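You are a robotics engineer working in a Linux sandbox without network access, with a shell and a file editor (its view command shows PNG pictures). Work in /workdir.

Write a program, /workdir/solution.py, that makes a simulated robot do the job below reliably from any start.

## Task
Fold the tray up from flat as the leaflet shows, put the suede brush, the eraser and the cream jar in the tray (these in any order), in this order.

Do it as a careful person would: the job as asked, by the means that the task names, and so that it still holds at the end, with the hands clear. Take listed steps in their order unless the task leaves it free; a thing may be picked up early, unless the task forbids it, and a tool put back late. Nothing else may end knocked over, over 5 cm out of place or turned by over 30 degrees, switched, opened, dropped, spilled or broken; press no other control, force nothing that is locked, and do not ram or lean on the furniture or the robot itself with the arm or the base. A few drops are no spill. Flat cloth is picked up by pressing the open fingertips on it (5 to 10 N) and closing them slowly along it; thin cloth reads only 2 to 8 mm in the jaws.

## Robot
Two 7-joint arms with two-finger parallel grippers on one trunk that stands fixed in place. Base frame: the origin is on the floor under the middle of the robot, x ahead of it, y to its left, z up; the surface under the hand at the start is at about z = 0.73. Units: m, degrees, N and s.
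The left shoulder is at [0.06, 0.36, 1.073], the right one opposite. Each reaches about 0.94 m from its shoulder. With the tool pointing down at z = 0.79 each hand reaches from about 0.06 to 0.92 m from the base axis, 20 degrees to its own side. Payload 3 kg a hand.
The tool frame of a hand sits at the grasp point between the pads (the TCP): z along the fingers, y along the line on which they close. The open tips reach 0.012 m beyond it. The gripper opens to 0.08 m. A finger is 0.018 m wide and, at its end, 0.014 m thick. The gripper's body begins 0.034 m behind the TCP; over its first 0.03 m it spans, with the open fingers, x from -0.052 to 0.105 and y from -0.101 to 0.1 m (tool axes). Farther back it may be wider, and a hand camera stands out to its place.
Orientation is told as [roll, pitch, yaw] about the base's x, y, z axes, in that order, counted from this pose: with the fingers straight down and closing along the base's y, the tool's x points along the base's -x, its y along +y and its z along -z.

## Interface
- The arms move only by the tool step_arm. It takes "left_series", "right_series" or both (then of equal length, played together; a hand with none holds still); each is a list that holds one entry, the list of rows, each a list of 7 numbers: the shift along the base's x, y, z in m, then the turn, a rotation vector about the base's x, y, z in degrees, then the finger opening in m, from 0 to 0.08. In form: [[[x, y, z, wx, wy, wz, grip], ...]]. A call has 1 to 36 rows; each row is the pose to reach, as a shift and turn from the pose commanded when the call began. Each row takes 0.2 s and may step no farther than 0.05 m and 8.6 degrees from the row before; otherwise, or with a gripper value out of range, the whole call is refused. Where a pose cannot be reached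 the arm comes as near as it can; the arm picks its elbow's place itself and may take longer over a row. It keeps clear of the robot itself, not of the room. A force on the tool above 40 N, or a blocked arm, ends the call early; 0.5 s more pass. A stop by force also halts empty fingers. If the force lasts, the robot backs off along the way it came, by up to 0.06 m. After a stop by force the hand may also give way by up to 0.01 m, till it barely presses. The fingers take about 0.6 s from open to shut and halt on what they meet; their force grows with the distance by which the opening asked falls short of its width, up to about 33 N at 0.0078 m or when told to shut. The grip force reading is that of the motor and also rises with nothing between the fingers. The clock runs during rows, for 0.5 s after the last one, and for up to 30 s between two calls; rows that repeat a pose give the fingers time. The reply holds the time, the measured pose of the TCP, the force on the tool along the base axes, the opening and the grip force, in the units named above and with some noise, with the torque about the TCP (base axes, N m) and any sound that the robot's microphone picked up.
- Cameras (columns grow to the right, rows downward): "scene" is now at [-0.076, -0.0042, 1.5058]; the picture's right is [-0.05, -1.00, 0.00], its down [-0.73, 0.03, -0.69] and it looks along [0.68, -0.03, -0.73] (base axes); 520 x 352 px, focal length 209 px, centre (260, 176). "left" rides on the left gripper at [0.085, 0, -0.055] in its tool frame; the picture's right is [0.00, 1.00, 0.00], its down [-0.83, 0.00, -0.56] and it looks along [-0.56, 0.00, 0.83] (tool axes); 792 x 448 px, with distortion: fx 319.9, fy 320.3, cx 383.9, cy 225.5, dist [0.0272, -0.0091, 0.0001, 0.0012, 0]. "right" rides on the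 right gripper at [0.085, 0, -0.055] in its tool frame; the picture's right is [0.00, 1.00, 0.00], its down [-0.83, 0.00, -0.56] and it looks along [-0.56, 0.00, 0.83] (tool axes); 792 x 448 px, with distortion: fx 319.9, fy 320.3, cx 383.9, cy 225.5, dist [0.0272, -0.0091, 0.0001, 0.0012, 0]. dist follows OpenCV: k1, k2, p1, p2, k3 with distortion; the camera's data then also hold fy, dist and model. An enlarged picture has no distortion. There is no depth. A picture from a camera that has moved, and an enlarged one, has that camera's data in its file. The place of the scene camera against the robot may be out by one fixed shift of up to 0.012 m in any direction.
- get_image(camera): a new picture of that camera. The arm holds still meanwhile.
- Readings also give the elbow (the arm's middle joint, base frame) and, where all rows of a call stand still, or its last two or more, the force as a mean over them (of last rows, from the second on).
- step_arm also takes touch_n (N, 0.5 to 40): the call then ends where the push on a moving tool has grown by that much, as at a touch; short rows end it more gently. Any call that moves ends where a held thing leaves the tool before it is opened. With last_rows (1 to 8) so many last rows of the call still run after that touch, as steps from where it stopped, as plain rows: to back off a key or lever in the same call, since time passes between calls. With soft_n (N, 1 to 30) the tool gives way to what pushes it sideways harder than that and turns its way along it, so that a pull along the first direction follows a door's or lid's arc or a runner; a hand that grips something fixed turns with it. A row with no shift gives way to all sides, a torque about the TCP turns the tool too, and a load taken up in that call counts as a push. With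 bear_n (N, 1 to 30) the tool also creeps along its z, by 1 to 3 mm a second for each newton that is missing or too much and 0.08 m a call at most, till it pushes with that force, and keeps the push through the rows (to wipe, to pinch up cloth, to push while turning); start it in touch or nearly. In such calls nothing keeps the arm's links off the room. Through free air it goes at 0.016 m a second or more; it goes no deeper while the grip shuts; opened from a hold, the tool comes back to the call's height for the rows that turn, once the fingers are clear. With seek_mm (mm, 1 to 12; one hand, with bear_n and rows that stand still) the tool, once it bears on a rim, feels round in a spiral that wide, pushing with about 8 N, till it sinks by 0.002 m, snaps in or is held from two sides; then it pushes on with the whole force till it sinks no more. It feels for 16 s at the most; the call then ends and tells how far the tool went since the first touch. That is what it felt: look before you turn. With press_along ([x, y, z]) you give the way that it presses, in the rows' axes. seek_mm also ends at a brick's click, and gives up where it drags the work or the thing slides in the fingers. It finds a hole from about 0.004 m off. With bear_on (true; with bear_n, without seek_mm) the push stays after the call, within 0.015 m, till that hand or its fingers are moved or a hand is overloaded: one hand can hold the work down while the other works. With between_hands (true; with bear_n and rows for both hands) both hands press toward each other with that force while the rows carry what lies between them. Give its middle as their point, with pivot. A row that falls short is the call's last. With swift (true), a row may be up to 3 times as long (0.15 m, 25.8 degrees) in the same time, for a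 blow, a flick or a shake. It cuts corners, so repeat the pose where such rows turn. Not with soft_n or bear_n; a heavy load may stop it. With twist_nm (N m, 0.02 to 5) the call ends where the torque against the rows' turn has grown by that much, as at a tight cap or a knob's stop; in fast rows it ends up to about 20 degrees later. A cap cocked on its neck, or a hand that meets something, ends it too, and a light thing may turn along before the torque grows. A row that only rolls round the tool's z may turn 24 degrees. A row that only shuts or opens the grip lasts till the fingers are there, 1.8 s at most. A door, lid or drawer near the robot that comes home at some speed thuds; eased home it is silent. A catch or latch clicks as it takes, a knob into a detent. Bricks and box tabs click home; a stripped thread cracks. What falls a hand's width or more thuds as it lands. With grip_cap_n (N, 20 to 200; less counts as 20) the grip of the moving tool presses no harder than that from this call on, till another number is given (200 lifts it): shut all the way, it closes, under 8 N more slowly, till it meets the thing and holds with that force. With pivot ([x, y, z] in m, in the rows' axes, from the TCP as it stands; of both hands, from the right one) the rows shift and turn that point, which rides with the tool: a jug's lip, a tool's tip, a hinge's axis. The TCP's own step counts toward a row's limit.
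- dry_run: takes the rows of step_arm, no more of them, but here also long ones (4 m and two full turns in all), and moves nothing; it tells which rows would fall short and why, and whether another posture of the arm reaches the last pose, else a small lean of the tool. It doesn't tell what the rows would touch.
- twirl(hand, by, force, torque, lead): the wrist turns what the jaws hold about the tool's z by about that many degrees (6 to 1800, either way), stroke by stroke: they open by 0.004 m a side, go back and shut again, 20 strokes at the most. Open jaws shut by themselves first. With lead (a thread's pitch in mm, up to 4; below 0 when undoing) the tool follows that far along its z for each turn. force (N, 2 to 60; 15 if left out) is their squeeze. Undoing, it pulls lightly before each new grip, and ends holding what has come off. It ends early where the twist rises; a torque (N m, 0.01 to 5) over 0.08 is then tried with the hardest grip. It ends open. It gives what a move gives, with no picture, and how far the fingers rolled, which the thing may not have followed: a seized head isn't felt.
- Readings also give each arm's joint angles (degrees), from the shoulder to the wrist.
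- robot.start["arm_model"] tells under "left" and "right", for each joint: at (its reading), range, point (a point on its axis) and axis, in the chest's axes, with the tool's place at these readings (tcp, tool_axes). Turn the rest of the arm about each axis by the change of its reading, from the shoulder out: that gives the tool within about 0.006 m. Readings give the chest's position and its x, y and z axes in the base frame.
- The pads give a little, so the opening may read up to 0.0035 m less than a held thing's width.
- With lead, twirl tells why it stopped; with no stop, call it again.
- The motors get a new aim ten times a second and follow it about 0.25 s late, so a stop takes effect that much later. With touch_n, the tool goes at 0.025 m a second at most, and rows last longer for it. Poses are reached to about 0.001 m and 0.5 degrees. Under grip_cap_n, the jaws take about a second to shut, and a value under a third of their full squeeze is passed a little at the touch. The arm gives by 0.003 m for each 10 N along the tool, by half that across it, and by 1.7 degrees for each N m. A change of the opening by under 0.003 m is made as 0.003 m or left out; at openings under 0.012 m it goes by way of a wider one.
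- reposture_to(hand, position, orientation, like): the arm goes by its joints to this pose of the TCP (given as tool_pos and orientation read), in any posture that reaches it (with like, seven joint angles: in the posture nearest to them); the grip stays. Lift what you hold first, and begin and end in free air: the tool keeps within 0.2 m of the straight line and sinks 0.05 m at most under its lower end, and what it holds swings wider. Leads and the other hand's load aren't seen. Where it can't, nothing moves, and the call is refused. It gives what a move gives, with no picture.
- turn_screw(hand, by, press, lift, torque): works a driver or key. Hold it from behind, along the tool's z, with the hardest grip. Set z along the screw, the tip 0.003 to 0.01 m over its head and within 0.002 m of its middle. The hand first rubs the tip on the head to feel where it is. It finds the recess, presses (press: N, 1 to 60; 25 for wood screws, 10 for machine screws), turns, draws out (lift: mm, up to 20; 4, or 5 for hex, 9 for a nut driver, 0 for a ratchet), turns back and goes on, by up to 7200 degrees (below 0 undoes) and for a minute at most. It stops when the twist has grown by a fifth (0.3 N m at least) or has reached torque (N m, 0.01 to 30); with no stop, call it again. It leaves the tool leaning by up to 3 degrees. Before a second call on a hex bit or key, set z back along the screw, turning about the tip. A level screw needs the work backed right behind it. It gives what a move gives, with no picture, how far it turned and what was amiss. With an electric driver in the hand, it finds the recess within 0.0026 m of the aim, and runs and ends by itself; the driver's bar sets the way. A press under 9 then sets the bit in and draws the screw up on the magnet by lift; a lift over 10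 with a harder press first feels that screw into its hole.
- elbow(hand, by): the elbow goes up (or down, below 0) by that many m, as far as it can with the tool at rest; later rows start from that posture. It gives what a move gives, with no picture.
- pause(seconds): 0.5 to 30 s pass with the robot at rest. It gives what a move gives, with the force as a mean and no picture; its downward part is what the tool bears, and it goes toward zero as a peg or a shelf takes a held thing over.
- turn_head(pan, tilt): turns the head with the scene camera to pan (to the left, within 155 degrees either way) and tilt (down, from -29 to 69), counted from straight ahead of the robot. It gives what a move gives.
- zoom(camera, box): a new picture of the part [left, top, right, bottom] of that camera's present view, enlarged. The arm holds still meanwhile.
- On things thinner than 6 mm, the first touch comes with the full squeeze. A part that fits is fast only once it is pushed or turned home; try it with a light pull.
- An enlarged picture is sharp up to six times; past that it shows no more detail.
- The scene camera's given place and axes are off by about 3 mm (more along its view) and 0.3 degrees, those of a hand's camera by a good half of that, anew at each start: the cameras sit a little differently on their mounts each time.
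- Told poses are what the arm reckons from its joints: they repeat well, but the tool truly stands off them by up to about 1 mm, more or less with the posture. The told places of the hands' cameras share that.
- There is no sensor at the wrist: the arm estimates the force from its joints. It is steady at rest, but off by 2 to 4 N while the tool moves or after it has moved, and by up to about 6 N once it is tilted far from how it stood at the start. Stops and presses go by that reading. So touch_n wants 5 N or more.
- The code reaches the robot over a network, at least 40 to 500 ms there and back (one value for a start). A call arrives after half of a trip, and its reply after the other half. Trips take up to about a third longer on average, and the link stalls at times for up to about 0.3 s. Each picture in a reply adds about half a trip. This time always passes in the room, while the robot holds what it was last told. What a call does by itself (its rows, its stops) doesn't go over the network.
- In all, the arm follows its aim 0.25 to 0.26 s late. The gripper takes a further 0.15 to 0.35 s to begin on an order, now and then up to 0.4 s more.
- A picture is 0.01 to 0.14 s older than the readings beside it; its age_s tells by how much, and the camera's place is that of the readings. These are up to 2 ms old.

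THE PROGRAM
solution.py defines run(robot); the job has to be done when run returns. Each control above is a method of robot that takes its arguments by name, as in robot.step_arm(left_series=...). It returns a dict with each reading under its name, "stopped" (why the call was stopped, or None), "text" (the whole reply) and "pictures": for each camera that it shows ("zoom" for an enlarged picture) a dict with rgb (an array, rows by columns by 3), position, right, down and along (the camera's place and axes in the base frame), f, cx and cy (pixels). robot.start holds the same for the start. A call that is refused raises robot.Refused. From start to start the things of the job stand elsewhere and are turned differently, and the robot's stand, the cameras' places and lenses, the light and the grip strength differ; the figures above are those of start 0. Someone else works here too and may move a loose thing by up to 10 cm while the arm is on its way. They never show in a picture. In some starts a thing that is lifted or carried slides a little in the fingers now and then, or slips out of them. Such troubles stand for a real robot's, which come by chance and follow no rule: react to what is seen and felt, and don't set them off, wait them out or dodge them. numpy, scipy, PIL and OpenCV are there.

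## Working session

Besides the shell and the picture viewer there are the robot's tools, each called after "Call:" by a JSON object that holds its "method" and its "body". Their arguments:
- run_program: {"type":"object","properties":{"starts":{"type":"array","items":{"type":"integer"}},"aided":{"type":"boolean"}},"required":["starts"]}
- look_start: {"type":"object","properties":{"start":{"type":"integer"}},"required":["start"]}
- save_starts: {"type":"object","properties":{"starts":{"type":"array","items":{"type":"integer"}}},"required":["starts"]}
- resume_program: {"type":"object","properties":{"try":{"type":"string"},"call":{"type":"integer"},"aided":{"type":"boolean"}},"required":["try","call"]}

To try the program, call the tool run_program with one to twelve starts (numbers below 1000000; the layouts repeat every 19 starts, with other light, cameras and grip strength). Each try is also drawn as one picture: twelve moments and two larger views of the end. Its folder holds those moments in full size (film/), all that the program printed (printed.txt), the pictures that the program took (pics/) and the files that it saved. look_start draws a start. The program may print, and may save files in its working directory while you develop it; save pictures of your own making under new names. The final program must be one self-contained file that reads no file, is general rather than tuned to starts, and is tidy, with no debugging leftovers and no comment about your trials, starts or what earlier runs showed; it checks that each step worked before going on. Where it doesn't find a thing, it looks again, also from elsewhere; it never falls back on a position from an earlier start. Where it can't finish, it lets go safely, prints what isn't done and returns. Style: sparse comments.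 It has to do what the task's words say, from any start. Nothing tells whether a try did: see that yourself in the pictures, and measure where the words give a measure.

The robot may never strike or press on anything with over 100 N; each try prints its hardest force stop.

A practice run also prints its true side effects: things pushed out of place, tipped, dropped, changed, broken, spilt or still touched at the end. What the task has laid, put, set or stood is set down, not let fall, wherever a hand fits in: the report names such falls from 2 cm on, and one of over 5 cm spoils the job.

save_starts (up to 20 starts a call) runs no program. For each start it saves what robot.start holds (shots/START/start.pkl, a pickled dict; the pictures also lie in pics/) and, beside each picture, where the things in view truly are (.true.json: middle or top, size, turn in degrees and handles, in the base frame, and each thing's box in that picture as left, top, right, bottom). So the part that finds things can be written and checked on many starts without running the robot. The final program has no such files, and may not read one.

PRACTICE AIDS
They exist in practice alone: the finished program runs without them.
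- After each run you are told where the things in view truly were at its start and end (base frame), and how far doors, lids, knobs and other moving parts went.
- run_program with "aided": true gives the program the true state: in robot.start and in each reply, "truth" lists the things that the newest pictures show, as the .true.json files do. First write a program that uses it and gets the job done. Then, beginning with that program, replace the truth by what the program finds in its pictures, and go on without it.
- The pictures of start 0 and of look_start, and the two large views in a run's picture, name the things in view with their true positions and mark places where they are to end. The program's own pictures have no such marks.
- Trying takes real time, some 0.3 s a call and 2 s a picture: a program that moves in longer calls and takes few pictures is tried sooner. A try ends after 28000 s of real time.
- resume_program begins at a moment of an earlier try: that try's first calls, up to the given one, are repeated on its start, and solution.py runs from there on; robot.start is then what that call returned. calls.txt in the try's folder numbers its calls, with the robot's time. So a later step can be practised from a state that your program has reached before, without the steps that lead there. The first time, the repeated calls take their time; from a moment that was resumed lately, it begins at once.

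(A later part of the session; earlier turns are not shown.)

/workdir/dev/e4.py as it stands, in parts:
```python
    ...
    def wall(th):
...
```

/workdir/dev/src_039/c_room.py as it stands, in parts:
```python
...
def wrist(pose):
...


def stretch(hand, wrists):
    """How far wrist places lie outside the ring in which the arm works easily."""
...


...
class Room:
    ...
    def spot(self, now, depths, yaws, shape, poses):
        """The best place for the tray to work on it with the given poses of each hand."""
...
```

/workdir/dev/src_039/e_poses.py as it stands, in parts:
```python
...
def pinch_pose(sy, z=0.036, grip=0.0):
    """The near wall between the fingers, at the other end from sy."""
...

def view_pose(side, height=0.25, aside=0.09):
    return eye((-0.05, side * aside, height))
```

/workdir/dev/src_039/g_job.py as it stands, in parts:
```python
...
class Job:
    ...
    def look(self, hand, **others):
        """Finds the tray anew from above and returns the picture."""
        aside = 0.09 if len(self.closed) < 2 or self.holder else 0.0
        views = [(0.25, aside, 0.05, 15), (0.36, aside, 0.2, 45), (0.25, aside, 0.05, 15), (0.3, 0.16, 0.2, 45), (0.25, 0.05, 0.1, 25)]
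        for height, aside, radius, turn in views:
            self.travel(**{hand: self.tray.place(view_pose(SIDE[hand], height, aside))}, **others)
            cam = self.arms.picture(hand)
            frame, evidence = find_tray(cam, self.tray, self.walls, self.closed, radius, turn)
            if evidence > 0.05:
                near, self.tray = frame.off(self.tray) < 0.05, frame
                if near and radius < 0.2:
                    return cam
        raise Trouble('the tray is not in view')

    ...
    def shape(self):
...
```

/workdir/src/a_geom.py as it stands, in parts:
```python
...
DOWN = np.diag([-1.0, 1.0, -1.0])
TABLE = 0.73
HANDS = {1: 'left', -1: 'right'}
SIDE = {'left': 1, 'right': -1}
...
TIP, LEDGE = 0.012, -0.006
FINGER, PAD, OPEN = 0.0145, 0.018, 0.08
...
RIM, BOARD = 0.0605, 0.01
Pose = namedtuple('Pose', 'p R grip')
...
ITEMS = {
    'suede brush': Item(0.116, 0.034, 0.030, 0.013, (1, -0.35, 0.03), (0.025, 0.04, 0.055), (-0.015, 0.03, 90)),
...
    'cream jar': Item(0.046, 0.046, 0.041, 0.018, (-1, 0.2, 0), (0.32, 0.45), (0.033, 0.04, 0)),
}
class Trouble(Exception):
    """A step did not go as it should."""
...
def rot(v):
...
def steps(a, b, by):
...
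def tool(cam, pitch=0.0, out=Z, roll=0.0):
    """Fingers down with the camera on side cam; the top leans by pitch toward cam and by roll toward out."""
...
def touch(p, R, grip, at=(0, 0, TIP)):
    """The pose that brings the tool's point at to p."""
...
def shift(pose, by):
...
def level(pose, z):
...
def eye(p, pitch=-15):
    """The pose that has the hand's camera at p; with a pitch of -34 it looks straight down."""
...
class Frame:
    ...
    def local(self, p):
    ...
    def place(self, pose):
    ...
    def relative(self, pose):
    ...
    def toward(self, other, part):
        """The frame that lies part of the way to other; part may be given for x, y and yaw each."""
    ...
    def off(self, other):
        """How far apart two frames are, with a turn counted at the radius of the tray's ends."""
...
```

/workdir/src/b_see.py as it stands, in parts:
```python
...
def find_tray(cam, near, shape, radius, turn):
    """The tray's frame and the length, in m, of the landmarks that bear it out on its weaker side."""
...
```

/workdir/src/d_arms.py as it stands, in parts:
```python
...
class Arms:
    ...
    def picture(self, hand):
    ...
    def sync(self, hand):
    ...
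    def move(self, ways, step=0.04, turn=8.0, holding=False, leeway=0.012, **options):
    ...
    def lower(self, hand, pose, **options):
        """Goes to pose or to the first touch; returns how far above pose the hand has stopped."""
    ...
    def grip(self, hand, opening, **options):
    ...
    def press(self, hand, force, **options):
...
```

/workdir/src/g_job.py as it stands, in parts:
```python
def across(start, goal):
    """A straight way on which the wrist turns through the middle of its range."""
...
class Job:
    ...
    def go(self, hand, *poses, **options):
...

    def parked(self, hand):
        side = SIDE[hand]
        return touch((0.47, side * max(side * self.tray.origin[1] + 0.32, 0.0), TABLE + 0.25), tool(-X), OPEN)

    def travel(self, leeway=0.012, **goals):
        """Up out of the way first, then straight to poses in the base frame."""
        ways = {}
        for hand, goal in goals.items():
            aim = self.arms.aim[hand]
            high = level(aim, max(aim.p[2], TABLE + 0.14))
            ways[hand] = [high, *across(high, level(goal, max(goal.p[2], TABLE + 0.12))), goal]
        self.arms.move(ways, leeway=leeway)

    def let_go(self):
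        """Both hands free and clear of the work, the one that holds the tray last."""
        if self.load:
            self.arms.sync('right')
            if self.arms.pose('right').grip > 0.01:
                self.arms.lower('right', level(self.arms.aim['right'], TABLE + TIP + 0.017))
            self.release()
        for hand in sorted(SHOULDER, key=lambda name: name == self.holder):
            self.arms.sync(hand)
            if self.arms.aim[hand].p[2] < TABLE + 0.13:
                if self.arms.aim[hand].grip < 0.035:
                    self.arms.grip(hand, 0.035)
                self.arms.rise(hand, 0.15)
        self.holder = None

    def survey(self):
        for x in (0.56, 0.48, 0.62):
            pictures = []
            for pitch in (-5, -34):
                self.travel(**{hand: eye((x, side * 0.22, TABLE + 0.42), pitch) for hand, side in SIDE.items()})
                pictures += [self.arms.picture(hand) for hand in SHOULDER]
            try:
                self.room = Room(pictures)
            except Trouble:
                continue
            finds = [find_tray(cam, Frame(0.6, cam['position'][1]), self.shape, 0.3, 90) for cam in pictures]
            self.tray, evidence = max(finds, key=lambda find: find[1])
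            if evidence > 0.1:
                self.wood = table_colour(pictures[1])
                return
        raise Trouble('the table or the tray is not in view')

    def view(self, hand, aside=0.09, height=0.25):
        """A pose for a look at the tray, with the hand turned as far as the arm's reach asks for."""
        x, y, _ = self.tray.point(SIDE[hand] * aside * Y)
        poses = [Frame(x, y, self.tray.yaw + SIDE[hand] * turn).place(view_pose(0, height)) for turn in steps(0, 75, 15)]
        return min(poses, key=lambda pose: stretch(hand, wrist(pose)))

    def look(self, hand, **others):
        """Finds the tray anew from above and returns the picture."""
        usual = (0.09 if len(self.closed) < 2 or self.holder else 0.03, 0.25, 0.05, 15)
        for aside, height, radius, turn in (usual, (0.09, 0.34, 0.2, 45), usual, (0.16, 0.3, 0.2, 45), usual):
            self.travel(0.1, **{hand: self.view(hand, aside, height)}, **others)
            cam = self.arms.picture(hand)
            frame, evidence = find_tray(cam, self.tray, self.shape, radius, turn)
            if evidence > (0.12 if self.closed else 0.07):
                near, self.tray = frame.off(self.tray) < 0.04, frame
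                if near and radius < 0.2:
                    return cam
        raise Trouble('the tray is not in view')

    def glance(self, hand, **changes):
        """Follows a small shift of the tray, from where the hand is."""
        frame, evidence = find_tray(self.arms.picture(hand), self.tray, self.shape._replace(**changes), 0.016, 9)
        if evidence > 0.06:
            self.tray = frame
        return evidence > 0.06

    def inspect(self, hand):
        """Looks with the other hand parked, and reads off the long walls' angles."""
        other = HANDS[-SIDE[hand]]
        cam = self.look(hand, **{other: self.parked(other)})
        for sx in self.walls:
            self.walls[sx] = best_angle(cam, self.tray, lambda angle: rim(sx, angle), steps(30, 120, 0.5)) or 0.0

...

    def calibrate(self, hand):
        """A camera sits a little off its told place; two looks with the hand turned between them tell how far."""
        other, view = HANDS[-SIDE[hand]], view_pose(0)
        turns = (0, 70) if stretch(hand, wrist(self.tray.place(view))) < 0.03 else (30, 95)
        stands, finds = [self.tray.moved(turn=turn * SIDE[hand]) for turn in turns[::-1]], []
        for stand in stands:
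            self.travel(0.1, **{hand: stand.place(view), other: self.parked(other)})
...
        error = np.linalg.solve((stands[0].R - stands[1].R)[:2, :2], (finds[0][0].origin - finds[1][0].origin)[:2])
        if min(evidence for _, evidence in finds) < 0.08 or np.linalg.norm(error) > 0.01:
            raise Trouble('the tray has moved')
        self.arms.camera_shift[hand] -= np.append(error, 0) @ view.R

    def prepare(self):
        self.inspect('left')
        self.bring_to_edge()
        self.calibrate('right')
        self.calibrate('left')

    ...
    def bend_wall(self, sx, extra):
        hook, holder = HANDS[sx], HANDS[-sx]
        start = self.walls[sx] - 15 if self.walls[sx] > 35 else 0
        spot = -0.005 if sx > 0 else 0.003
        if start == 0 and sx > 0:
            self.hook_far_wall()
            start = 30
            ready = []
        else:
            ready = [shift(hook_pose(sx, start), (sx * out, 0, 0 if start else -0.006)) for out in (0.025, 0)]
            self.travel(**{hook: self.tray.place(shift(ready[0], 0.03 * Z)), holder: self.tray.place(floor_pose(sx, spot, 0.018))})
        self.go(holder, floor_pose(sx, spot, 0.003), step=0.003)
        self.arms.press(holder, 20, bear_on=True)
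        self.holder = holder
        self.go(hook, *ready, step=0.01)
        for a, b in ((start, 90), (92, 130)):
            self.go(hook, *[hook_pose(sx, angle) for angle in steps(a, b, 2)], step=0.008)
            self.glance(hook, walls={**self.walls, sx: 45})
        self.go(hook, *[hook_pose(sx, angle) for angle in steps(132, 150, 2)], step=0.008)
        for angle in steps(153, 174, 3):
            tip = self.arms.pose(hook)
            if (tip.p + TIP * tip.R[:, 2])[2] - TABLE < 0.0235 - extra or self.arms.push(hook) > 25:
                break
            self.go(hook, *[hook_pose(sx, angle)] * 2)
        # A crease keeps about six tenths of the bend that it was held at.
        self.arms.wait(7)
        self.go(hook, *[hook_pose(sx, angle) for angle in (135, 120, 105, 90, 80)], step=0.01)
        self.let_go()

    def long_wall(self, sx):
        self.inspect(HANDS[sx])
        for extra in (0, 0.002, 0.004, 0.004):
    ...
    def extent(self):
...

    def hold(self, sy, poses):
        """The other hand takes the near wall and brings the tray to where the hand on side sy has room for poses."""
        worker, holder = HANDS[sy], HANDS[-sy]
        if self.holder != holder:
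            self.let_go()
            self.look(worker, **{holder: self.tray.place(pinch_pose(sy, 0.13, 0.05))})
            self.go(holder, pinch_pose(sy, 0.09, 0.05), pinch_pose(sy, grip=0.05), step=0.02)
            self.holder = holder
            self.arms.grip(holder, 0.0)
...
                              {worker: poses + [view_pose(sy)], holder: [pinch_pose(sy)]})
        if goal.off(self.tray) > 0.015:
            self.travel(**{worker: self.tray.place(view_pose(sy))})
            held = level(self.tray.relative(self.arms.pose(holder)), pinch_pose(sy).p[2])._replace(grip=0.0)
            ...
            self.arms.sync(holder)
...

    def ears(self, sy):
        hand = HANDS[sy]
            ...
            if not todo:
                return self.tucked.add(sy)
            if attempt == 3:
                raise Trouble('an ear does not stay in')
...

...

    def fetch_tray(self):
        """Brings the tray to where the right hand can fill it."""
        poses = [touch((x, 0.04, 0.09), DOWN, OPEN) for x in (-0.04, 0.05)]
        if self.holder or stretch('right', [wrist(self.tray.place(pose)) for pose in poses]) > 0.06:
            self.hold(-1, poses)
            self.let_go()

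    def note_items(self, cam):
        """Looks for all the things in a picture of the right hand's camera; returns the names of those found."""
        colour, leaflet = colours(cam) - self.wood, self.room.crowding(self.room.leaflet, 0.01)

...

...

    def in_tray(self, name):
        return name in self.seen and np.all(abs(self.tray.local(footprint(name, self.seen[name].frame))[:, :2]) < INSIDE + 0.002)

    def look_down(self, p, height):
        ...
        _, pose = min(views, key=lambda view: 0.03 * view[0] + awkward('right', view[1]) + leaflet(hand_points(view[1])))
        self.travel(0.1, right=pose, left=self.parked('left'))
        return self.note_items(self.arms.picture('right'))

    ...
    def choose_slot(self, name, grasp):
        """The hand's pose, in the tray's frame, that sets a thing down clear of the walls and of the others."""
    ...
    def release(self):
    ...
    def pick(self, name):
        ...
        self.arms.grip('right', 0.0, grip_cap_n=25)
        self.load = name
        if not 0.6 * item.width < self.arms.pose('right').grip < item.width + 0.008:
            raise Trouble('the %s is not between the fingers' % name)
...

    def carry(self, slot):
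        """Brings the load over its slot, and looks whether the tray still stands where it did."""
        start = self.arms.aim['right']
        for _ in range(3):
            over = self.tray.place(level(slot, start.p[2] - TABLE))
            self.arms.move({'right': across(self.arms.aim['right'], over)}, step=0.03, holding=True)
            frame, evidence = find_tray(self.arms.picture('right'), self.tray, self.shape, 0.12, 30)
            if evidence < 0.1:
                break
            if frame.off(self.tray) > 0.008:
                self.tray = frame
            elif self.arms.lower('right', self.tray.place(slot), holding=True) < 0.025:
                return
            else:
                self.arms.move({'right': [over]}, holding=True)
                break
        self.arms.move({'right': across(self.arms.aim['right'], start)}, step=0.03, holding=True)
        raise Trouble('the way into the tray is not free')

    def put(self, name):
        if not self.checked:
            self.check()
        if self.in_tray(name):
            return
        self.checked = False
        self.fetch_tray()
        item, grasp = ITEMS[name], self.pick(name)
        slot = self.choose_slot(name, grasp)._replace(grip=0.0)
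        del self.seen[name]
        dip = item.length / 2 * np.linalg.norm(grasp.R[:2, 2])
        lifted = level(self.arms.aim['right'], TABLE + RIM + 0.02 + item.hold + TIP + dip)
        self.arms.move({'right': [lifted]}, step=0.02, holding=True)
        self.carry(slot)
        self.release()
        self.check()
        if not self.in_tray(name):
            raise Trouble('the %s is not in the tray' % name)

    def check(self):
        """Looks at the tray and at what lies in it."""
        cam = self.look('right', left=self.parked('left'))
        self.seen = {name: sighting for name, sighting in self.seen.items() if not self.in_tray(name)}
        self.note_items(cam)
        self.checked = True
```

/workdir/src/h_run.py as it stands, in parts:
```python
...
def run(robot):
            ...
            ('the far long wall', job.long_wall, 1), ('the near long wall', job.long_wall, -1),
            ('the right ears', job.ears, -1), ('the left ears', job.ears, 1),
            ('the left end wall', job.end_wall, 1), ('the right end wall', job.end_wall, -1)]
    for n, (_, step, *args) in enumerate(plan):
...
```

View /workdir/dev/t.png

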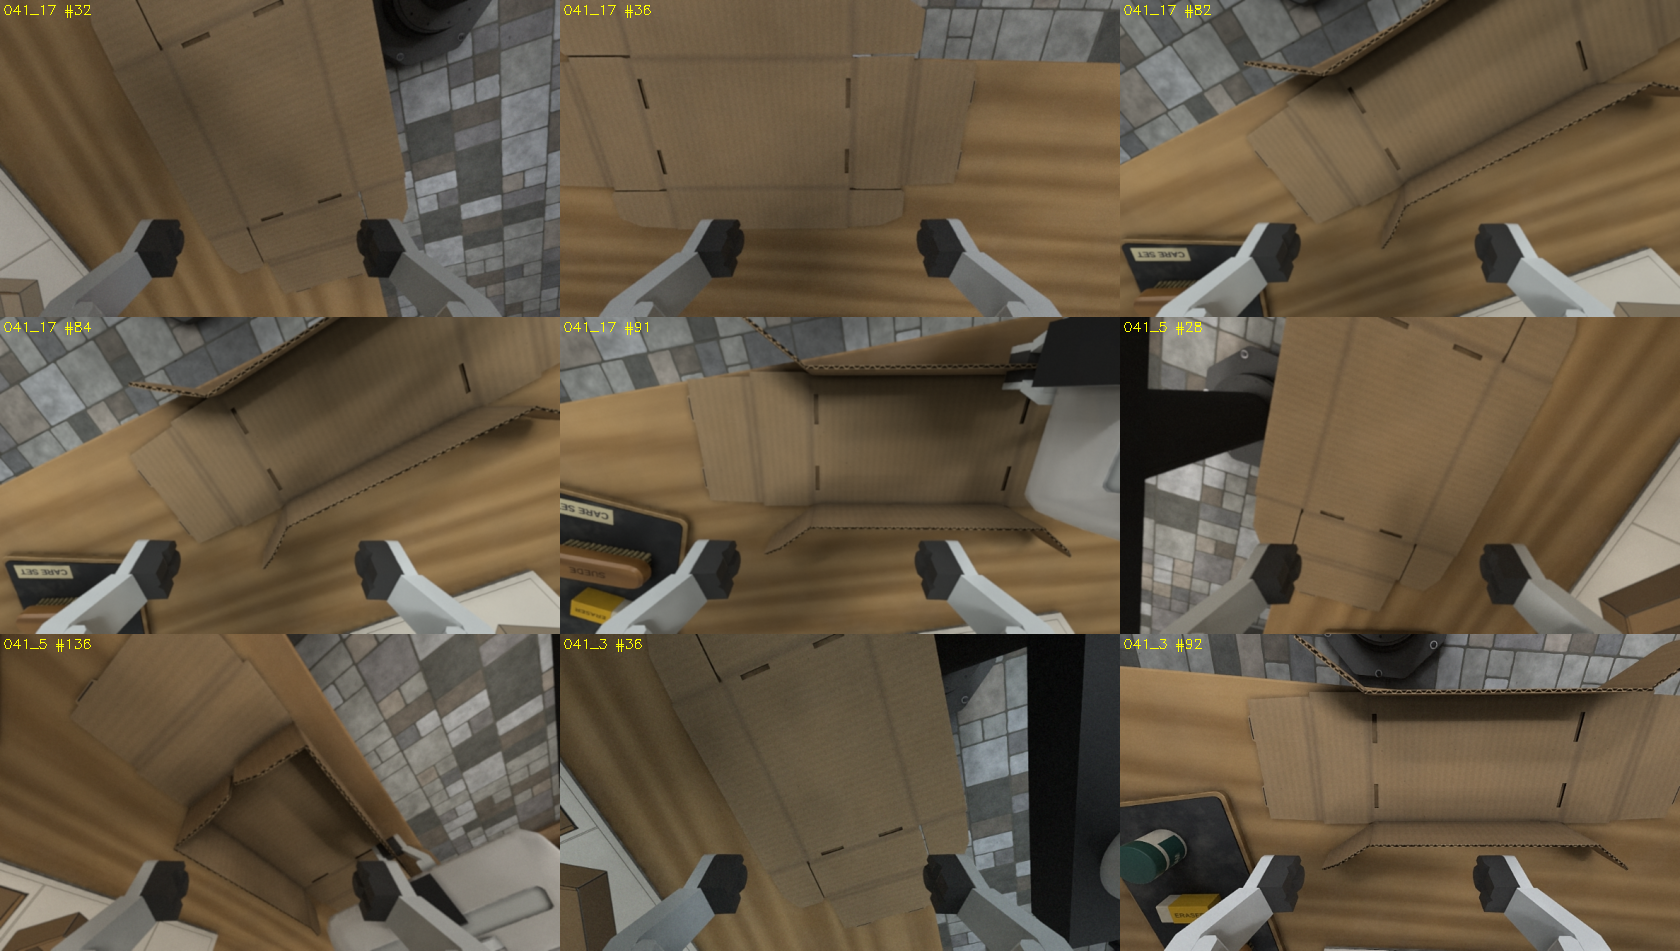

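```bash
cd /workdir && python3 - <<'E'
def rep(a,b,n=1):
    global s
    assert s.count(a)>=1,a
    if n==1: assert s.count(a)==1,(a,s.count(a))
    s=s.replace(a,b)
def cut(a,b,new):
    global s
    i=s.index(a); j=s.index(b,i); s=s[:i]+new+s[j:]
s=open('src/e_poses.py').read()
i=s.index('def view_pose')
s=s[:i]+'''def view_pose(y, turn=0.0, height=0.25):
    """A look from above the tray's point y, with the hand turned about it."""
    pose, spin = eye((-0.05, 0, height + 0.0005 * abs(turn)), -15 - abs(turn) / 5), rot(turn * Z)
    return Pose(y * Y + spin @ pose.p, spin @ pose.R, OPEN)


'''
open('src/e_poses.py','w').write(s)

s=open('src/g_job.py').read()
cut("    def parked(","    def travel(",'''    def parked(self, hand, beside=None):
        side, y = SIDE[hand], (self.tray.origin if beside is None else beside)[1]
        return touch((0.47, side * max(side * y + 0.32, 0.0), TABLE + 0.25), tool(-X), OPEN)

''')
cut("        if self.load:","        for hand in sorted(",'''        if self.load:
            self.arms.sync('right')
            now = self.arms.aim['right']
            if self.arms.pose('right').grip > 0.01:
                self.arms.move({'right': across(now, level(self.load, now.p[2]))}, step=0.03)
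                self.arms.lower('right', self.load)
            self.release()
''')
rep("evidence > 0.1:\n                self.wood","evidence > 0.05:\n                self.wood")
cut("    def view(self","    def inspect",'''    def view(self, hand, aside=0.09, height=0.25):
        """A pose for a look at the tray, with the hand turned as far as its reach and the other hand ask for."""
        side = SIDE[hand]
        poses = [self.tray.place(view_pose(side * aside, side * turn, height)) for turn in steps(30 * bool(self.holder), 75, 15)]
        return min(poses, key=lambda pose: stretch(hand, wrist(pose)))

    def look(self, hand, **others):
        """Finds the tray anew from above and returns the picture."""
        usual = (0.09 if len(self.closed) < 2 or self.holder else 0.03, 0.25, 0.12, 21)
        for view in (usual, (0.09, 0.34, 0.2, 45), usual, (0.16, 0.3, 0.2, 45), usual):
            aside, height, radius, turn = view
            self.travel(0.1, **{hand: self.view(hand, aside, height)}, **others)
            cam = self.arms.picture(hand)
            frame, evidence = find_tray(cam, self.tray, self.shape, radius, turn)
            near = frame.off(self.tray) < 0.04
            if evidence > (0.02 if near else 0.04) * (1 + len(self.closed) / 2):
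                self.tray = frame
                if near and view is usual:
                    return cam
        raise Trouble('the tray is not in view')

    def glance(self, hand, **changes):
        """Follows a small shift of the tray, from where the hand is."""
        frame, evidence = find_tray(self.arms.picture(hand), self.tray, self.shape._replace(**changes), 0.016, 9)
        if evidence > 0.025:
            self.tray = frame
        return evidence > 0.025

''')
cut("    def calibrate","    def prepare",'''    def calibrate(self, hand):
        """A camera sits a little off its told place; two looks with the hand turned between them tell how far."""
        other, finds, turns = HANDS[-SIDE[hand]], [], []
        least = 0 if stretch(hand, wrist(self.tray.place(view_pose(0)))) < 0.03 else 30
        for turn in (least + 68, least):
            self.travel(0.1, **{hand: self.tray.place(view_pose(0, turn * SIDE[hand])), other: self.parked(other)})
            finds.append(find_tray(self.arms.picture(hand), self.tray, self.shape, 0.03, 6))
            turns.append(self.arms.pose(hand).R)
        (first, one), (second, two) = finds
        error = np.linalg.solve((turns[0] - turns[1])[:2, :2], (first.origin - second.origin)[:2])
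        if min(one, two) < 0.04 or np.linalg.norm(error) > 0.01:
            raise Trouble('the tray has moved')
        self.arms.camera_shift[hand][:2] -= error

''')
cut("    def hold(self","    def ears(",'''    def take(self, sy):
        """The hand at the other end from sy takes the near wall."""
        worker, holder = HANDS[sy], HANDS[-sy]
        if self.holder != holder:
            self.let_go()
            self.look(worker, **{holder: self.tray.place(pinch_pose(sy, 0.13, 0.05))})
            self.go(holder, pinch_pose(sy, 0.09, 0.05), pinch_pose(sy, grip=0.05), step=0.02)
            self.holder = holder
            self.arms.grip(holder, 0.0)

    def bring(self, sy, poses):
        """Carries the tray to where each hand has room for its poses."""
        worker, holder = HANDS[sy], HANDS[-sy]
        goal = self.room.spot(self.tray, steps(0.105, 0.225, 0.02), steps(-20, 20, 10), self.extent(), poses)
        if goal.off(self.tray) > 0.015:
            aside = view_pose(sy * 0.12, sy * 45)
            self.travel(0.1, **{worker: self.tray.place(aside)})
            self.arms.sync(holder)
            held = level(self.tray.relative(self.arms.aim[holder]), pinch_pose(sy).p[2])
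            frames = [self.tray.toward(goal, t) for t in steps(0, 1, 0.01 / goal.off(self.tray))]
            self.arms.move({holder: [frame.place(shift(held, 0.004 * Z)) for frame in frames] + [goal.place(held)],
                            worker: [frame.place(aside) for frame in frames]})
            self.tray = goal

    def hold(self, sy, poses):
        """Has the tray held down where the hand on side sy has room for poses; returns a picture of it."""
        worker, holder = HANDS[sy], HANDS[-sy]
        self.take(sy)
        self.bring(sy, {worker: poses + [view_pose(sy * 0.09, sy * 30), pinch_pose(-sy)], holder: [pinch_pose(sy)]})
        self.arms.press(holder, 8, bear_on=True)
        cam = self.look(worker)
        slip = abs(self.tray.local(self.arms.pose(holder).p) - pinch_pose(sy).p)
        if slip[0] > 0.008 or slip[1] > 0.015:
            raise Trouble('the tray has slipped')
        return cam

''')
rep("""                return self.tucked.add(sy)
""","""                self.walls.update({1: 90.0, -1: 90.0})
                self.tucked.add(sy)
                return
""")
cut("    def fetch_tray","    def note_items",'''    def fetch_tray(self):
        """Brings the tray to where the right hand can fill it."""
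        poses = [touch((x, 0.04, 0.09), DOWN, OPEN) for x in (-0.04, 0.05)]
        if self.holder or stretch('right', [wrist(self.tray.place(pose)) for pose in poses]) > 0.06:
            self.take(1)
            self.bring(1, {'right': poses + [pinch_pose(1)]})
            self.let_go()
            self.checked = False

''')
rep("self.travel(0.1, right=pose, left=self.parked('left'))","self.travel(0.1, right=pose, left=self.parked('left', np.maximum(p, self.tray.origin)))")
rep("        self.load = name\n","        self.load = pose._replace(grip=0.0)\n")
cut("    def carry(","    def check(",'''    def carry(self, slot):
        """Sets the load into its slot; where the tray seems to have moved, the left hand looks for it first."""
        start, sure = self.arms.aim['right'], False
        for _ in range(3):
            over = self.tray.place(level(slot, start.p[2] - TABLE))
            self.arms.move({'right': across(start, over)}, step=0.03, holding=True)
            if sure or find_tray(self.arms.picture('right'), self.tray, self.shape, 0.1, 15)[0].off(self.tray) < 0.011:
                if self.arms.lower('right', self.tray.place(slot), holding=True) < 0.02:
                    return
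                self.arms.move({'right': [over]}, holding=True)
            self.arms.move({'right': across(over, start)}, step=0.03, holding=True)
            was = self.tray
            self.look('left')
            self.travel(left=self.parked('left'))
            sure = self.tray.off(was) < 0.011
        raise Trouble('the way into the tray is not free')

    def put(self, name):
        if not self.checked:
            self.check()
        if self.in_tray(name):
            return
        self.fetch_tray()
        self.checked = False
        item, grasp = ITEMS[name], self.pick(name)
        slot = self.choose_slot(name, grasp)._replace(grip=0.0)
        del self.seen[name]
        dip = item.length / 2 * np.linalg.norm(grasp.R[:2, 2])
        lifted = level(self.arms.aim['right'], TABLE + RIM + 0.02 + item.hold + TIP + dip)
        self.arms.move({'right': [lifted]}, step=0.02, holding=True)
        self.carry(slot)
        self.release()
        self.check()
        if not self.in_tray(name):
            raise Trouble('the %s is not in the tray' % name)

''')
rep("""        cam = self.look('right', left=self.parked('left'))
        self.seen = {name: sighting for name, sighting in self.seen.items() if not self.in_tray(name)}
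""","""        self.let_go()
        self.seen = {name: sighting for name, sighting in self.seen.items() if not self.in_tray(name)}
        cam = self.look('right', left=self.parked('left'))
""")
rep("INSIDE + 0.002)","INSIDE + 0.004)")
open('src/g_job.py','w').write(s)

s=open('src/h_run.py').read()
rep("""('the right ears', job.ears, -1), ('the left ears', job.ears, 1),
            ('the left end wall', job.end_wall, 1), ('the right end wall', job.end_wall, -1)]""","""('the left ears', job.ears, 1), ('the right ears', job.ears, -1),
            ('the right end wall', job.end_wall, -1), ('the left end wall', job.end_wall, 1),
            ('setting it ready', job.fetch_tray)]""")
open('src/h_run.py','w').write(s)
E
sh dev/mk.sh "STRICT=True; VERBOSE=('end_wall','long_wall','ears','put','prepare')"
```

```text
(no output)
```

```bash
cd /workdir && ls && wc -l src/* && cat dev/mk.sh
```

```text
dev
pics
runs
shots
solution.py
src
start0
  140 src/a_geom.py
  197 src/b_see.py
  134 src/c_room.py
   96 src/d_arms.py
   88 src/e_poses.py
  466 src/g_job.py
   35 src/h_run.py
 1156 total
#!/bin/sh
# usage: mk.sh ['python settings']  (dev build) | mk.sh final
cd /workdir
if [ "$1" = final ]; then cat src/*.py > solution.py; else cat src/*.py dev/hook.py > solution.py; printf '%s\n' "$1" >> solution.py; fi
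python3 -c "import ast;ast.parse(open('solution.py').read())" && python3 -c "import solution"
```

```bash
cd /workdir && cat src/a_geom.py src/b_see.py
```

```text
"""Folds a flat card tray and puts the suede brush, the eraser and the cream jar in it."""
import re
from collections import namedtuple

import cv2
import numpy as np
from scipy import ndimage
from scipy.optimize import minimize
from scipy.spatial.transform import Rotation

X, Y, Z = np.eye(3)
DOWN = np.diag([-1.0, 1.0, -1.0])
TABLE = 0.73
HANDS = {1: 'left', -1: 'right'}
SIDE = {'left': 1, 'right': -1}
SHOULDER = {'left': np.array([0.06, 0.36]), 'right': np.array([0.06, -0.36])}

# Gripper, along the tool's z from the TCP: the finger's end and the ledge at the pad's top.
TIP, LEDGE = 0.012, -0.006
FINGER, PAD, OPEN = 0.0145, 0.018, 0.08
CAMERA = (0.085, 0, -0.055)

# Tray frame: X across the tray and away from the robot, Y along it to the left, Z up from the table.
CARD, FLUTE = 0.003, 0.0077
HALF_W, HALF_L = 0.0715, 0.113
WALL, END, STRIP = 0.058, 0.0585, 0.007
EAR_Y, SLOT_Y, BLANK_L = 0.110, 0.1065, 0.237

INSIDE = np.array([0.070, 0.105])
RIM, BOARD = 0.0605, 0.01

Pose = namedtuple('Pose', 'p R grip')
Sighting = namedtuple('Sighting', 'frame base')

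# How far the tray is folded: the angle of each long wall, the ends with their ears tucked in, the closed ends.
Shape = namedtuple('Shape', 'walls tucked closed')

# hold: the fingertips' height over the thing's foot. hue: weights on the channels of colours() under which the thing
# stands out from the table by more than levels. slot: its usual place and turn in the tray.
Item = namedtuple('Item', 'length width height hold hue levels slot')
ITEMS = {
    'suede brush': Item(0.116, 0.034, 0.030, 0.013, (1, -0.35, 0.03), (0.025, 0.04, 0.055), (-0.015, 0.03, 90)),
    'eraser': Item(0.064, 0.026, 0.021, 0.010, (-0.3, 1, 0.1), (0.35, 0.5), (0.02, -0.055, 0)),
    'cream jar': Item(0.046, 0.046, 0.041, 0.018, (-1, 0.2, 0), (0.32, 0.45), (0.033, 0.04, 0)),
}


class Trouble(Exception):
    """A step did not go as it should."""


def sind(a):
    return np.sin(np.radians(a))


def cosd(a):
    return np.cos(np.radians(a))


def rot(v):
    return Rotation.from_rotvec(np.asarray(v, float), degrees=True).as_matrix()


def rotvec(R):
    return Rotation.from_matrix(R).as_rotvec(degrees=True)


def wrap(a):
    return (a + 90) % 180 - 90


def steps(a, b, by):
    return np.linspace(a, b, max(1, int(np.ceil(abs(b - a) / by))) + 1)


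def tool(cam, pitch=0.0, out=Z, roll=0.0):
    """Fingers down with the camera on side cam; the top leans by pitch toward cam and by roll toward out."""
    upright = np.column_stack([cam, np.cross(-Z, cam), -Z])
    return rot(roll * np.cross(Z, out)) @ rot(pitch * np.cross(Z, cam)) @ upright


def heading(R):
    """How far the hand is turned about the vertical from having its camera toward the robot."""
    return np.degrees(np.arctan2(-R[1, 0], -R[0, 0]))


def finger(R, out):
    """Sign, along the tool's y, of the finger on side out."""
    return np.sign(out @ R[:, 1])


def touch(p, R, grip, at=(0, 0, TIP)):
    """The pose that brings the tool's point at to p."""
    return Pose(np.asarray(p, float) - R @ np.asarray(at, float), R, grip)


def shift(pose, by):
    return pose._replace(p=pose.p + by)


def level(pose, z):
    return shift(pose, (z - pose.p[2]) * Z)


def eye(p, pitch=-15):
    """The pose that has the hand's camera at p; with a pitch of -34 it looks straight down."""
    return touch(p, tool(-X, pitch), OPEN, CAMERA)


class Frame:
    """A place and a turn on the table."""

    def __init__(self, x, y, yaw=0.0):
        self.origin = np.array([x, y, TABLE])
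        self.yaw = yaw
        c, s = cosd(yaw), sind(yaw)
        self.R = np.array([[c, -s, 0], [s, c, 0], [0, 0, 1]])

    def point(self, p):
        return self.origin + np.asarray(p, float) @ self.R.T

    def local(self, p):
        return (p - self.origin) @ self.R

    def place(self, pose):
        return Pose(self.point(pose.p), self.R @ pose.R, pose.grip)

    def relative(self, pose):
        return Pose(self.local(pose.p), self.R.T @ pose.R, pose.grip)

    def moved(self, dx=0.0, dy=0.0, turn=0.0):
        return Frame(self.origin[0] + dx, self.origin[1] + dy, self.yaw + turn)

    def toward(self, other, part):
        """The frame that lies part of the way to other; part may be given for x, y and yaw each."""
        return self.moved(*np.multiply(part, [*(other.origin - self.origin)[:2], other.yaw - self.yaw]))

    def off(self, other):
        """How far apart two frames are, with a turn counted at the radius of the tray's ends."""
        return np.linalg.norm(other.origin - self.origin) + HALF_L * np.radians(abs(other.yaw - self.yaw))
def project(cam, points):
    q = np.asarray(points, float) - cam['position']
    depth = q @ cam['along']
    x, y = (q @ cam[axis] / np.maximum(depth, 1e-3) for axis in ('right', 'down'))
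    r2 = np.minimum(x * x + y * y, 3.0)
    if cam.get('dist') is not None:
        k1, k2, p1, p2, k3 = cam['dist']
        s = 1 + r2 * (k1 + r2 * (k2 + r2 * k3))
        x, y = x * s + 2 * p1 * x * y + p2 * (r2 + 2 * x * x), y * s + p1 * (r2 + 2 * y * y) + 2 * p2 * x * y
    pixels = np.stack([cam['f'] * x + cam['cx'], cam.get('fy', cam['f']) * y + cam['cy']], -1)
    return np.where((depth > 0.02)[..., None], np.clip(pixels, -99, 9999), -99)


def sample(cam, image, points, outside=0.0):
    """The image's values at a list or a grid of points in the room."""
    if points.ndim == 2:
        return sample(cam, image, points[None], outside)[0]
    return cv2.remap(image, project(cam, points).astype(np.float32), None, cv2.INTER_LINEAR, borderValue=[outside] * 3)


def grid(xs, ys, z):
    return np.stack(np.broadcast_arrays(xs[:, None], ys[None], z), -1)


def warmth(rgb):
    """High for wood and card, low for grey, black and white."""
    return (rgb[..., 0] - rgb[..., 2]) / (rgb.sum(-1) + 12)


def dark_lines(cam):
    """How much darker than its brown surroundings each thin line is: slots, slits and fluted edges."""
    rgb = cv2.GaussianBlur(cam['rgb'].astype(np.float32), (0, 0), 0.7)
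    size = int(cam['f'] * 0.005 / max(cam['position'][2] - TABLE, 0.1)) * 2 + 3
    around = cv2.morphologyEx(rgb, cv2.MORPH_CLOSE, cv2.getStructuringElement(cv2.MORPH_ELLIPSE, (size, size)))
    depth = np.log((around.mean(-1) + 4) / (rgb.mean(-1) + 4))
    return np.clip((depth - 0.05) / 0.35, 0, 1) * (warmth(around) > 0.08)


def colours(cam):
    """log(R/G), log(G/B) and log(G) of each pixel."""
    r, g, b = np.log(cv2.GaussianBlur(cam['rgb'].astype(np.float32), (0, 0), 1.2) + 3).transpose(2, 0, 1)
    return np.dstack([r - g, g - b, g])


def line(a, b):
    return np.linspace(a, b, max(2, int(np.linalg.norm(np.subtract(b, a)) / 0.002) + 1))


def wall_point(sx, angle, r, y=0.0):
    return np.array([sx * (HALF_W + r * cosd(angle)), y, CARD / 2 + r * sind(angle)])


def rim(sx, angle):
    return line(wall_point(sx, angle, WALL, -0.108), wall_point(sx, angle, WALL, 0.108))


def ear_top(sx, sy, wall, angle, start=0.02):
    hinge = wall_point(sx, wall, WALL - 0.002, sy * EAR_Y)
    along = np.array([-sx * sind(angle), sy * cosd(angle), 0])
    return line(hinge + start * along, hinge + 0.044 * along)


def landmarks(shape, rim_weight):
    """Points on the tray and their weights: over 0 where it shows a dark line, under 0 where it is plain."""
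    marks = []
    for sx, wall in shape.walls.items():
        if wall > 60:
            marks.append((rim(sx, wall), 0.8 if shape.closed else rim_weight))
        for sy in (1, -1):
            def mark(weight, x0, x1, y0, y1, z=CARD):
                marks.append((line((sx * x0, sy * y0, z), (sx * x1, sy * y1, z)), weight))

            if sy in shape.closed:
                x, y = INSIDE
                for inward, weight in ((0, 0.6), (0.008, -0.4)):
                    mark(weight, 0.001, x - inward, y - inward, y - inward)
                    mark(weight, x - inward, x - inward, 0.001, y - inward)
                for z in (0.02, 0.04, RIM):
                    mark(2.0, x - 0.001, x, y, y + 0.001, z)
                mark(-0.6, HALF_W, HALF_W, 0.119, 0.14, RIM)
                continue
            for y in (SLOT_Y - 0.001, SLOT_Y + 0.001):
                mark(1.0, 0.0235, 0.0515, y, y)
            for x in (0.0115, 0.054):
                mark(-0.6, x, x + 0.01, SLOT_Y, SLOT_Y)
            mark(-0.6, 0.0235, 0.0515, 0.098, 0.098)
            if wall < 10:
                mark(1.0, 0.0737, 0.0737, 0.11, 0.169)
                mark(-0.6, 0.08, 0.08, 0.13, 0.16)
            if sy in shape.tucked:
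                marks.append((ear_top(sx, sy, 90, 90, 0.004), 1.0))
    return np.vstack([points for points, _ in marks]), np.concatenate([[weight] * len(points) for points, weight in marks])


def search(cam, lines, marks, weights, near, radius, turn):
    """The frame within radius and turn of near at which the marks match best."""
    cell, half = 0.002, 105
    n = int(radius / cell)
    xs, ys = near.origin[:2, None] + np.arange(-n - half, n + half + 1) * cell
    heights = np.round(marks[:, 2], 3)
    layers = [(heights == z, cv2.GaussianBlur(sample(cam, lines, grid(xs, ys, TABLE + z)), (0, 0), 0.8))
              for z in np.unique(heights)]
    best = (-np.inf, near)
    for yaw in steps(-turn, turn, 1.5):
        cells = np.rint(marks @ near.moved(turn=yaw).R.T / cell).astype(int) + half
        score = 0
        for rows, flat in layers:
            kernel = np.zeros((2 * half + 1,) * 2, np.float32)
            np.add.at(kernel, (cells[rows, 0], cells[rows, 1]), weights[rows])
            score = score + cv2.matchTemplate(flat, kernel, cv2.TM_CCORR)
        i, j = np.unravel_index(np.argmax(score), score.shape)
        if score[i, j] > best[0]:
            best = (score[i, j], near.moved((i - n) * cell, (j - n) * cell, yaw))
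    return best[1]


def find_tray(cam, near, shape, radius, turn):
    """The tray's frame and the length, in m, of the landmarks that bear it out on its weaker side."""
    lines = dark_lines(cam)
    rough = search(cam, lines, *landmarks(shape, 0.35), near, radius, turn)
    marks, weights = landmarks(shape, 0.03)
    smooth = cv2.GaussianBlur(lines, (0, 0), 1.2)

    def shifted(v):
        return rough.moved(v[0] / 1000, v[1] / 1000, v[2] / 2)

    fit = minimize(lambda v: -weights @ sample(cam, smooth, shifted(v).point(marks)), np.zeros(3),
                   method='Nelder-Mead', options={'initial_simplex': np.vstack([np.eye(3) * 2, -np.ones(3)])})
    frame = shifted(fit.x)
    support = 0.002 * weights * sample(cam, smooth, frame.point(marks))
    return frame.moved(turn=wrap(frame.yaw) - frame.yaw), min(support[sx * marks[:, 0] > 0].sum() for sx in (1, -1))


def flutes(cam, grey, a, b):
    """How plainly the zigzag of a cut edge shows between a and b, taken three flutes at a time."""
    length = np.linalg.norm(b - a)
    phase = np.arange(36 * int(length / FLUTE / 3)) / 12
    points = a + np.outer(phase * FLUTE / length, b - a)
    across = 0.0007 * np.cross((b - a) / length, Z)
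    wave = np.nan_to_num(sample(cam, grey, points + across, np.nan) - sample(cam, grey, points - across, np.nan))
    return np.median(abs((wave * np.exp(2j * np.pi * phase)).reshape(-1, 36).mean(1)))


def best_angle(cam, tray, edge, angles):
    """The angle at which edge(angle) looks most like a cut edge, or None."""
    grey = np.log(cam['rgb'].astype(np.float32).mean(-1) + 4)
    seen = [flutes(cam, grey, *tray.point(edge(angle))[[0, -1]]) for angle in angles]
    return angles[np.argmax(seen)] if max(seen) > 0.03 else None


def table_colour(cam):
    return np.median(colours(cam)[warmth(cam['rgb'].astype(np.float32)) > 0.12], axis=0)


def disc(size):
    return cv2.getStructuringElement(cv2.MORPH_ELLIPSE, (size, size))


def blobs(cam, mask, z):
    """The frames, lengths and widths of a mask's patches that lie wholly in the picture, taken to be at height z."""
    cell = 0.001
    xs, ys = cam['position'][:2, None] + np.arange(-0.36, 0.36, cell)
    mask = mask.astype(np.float32)
    flat = np.uint8(sample(cam, mask, grid(xs, ys, TABLE + z)) > 0.5)
    for operation, size in ((cv2.MORPH_OPEN, 3), (cv2.MORPH_CLOSE, 7), (cv2.MORPH_OPEN, 9)):
        flat = cv2.morphologyEx(flat, operation, disc(size))
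    for blob in cv2.findContours(flat, cv2.RETR_EXTERNAL, cv2.CHAIN_APPROX_SIMPLE)[0]:
        (j, i), (width, length), angle = cv2.minAreaRect(blob)
        frame = Frame(xs[0] + cell * i, ys[0] + cell * j, wrap(90 * (width > length) - angle))
        around = np.column_stack([xs[blob[:, 0, 1]], ys[blob[:, 0, 0]], np.full(len(blob), TABLE + z)])
        pixels = project(cam, around)
        if np.all((pixels > 4) & (pixels < np.array(mask.shape[::-1]) - 5)):
            yield frame, cell * max(length, width), cell * min(length, width)


def find_item(cam, colour, name, allowed):
    """Where a thing lies, with its length along the frame's X, or None. colour is taken less that of the table."""
    item = ITEMS[name]
    z = BOARD + 0.7 * item.height
    likeness = cv2.GaussianBlur(colour @ np.float32(item.hue), (0, 0), 1.2)
    likeness[(colour[..., 2] < -1.5) | (likeness > 4 * max(item.levels))] = 0
    finds = [(abs(length - item.length) + abs(width - item.width), frame)
             for least in item.levels for frame, length, width in blobs(cam, likeness > least, z)
             if 0.6 < length / item.length < 1.6 and 0.4 < width / item.width < 1.9 and allowed(frame.origin)]
    if not finds:
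        return None
    frame = min(finds, key=lambda find: find[0])[1]
    if name == 'eraser':
        # Only its sleeve is yellow.
        ends = sample(cam, colour, frame.point([(-0.031, 0, z), (0.031, 0, z)]))
        whiteness = ends[:, 2] - ends[:, 1]
        frame = Frame(*frame.point((0.008 * np.sign(whiteness[1] - whiteness[0]), 0, 0))[:2], frame.yaw)
    beside = grid(steps(-0.4, 0.4, 0.1) * item.length, np.array([-1, 1]) * (item.width / 2 + 0.014), BOARD)
    on_board = np.mean(sample(cam, colour, frame.point(beside))[..., 1] < -0.18) > 0.45
    return Sighting(frame, BOARD * on_board)
```

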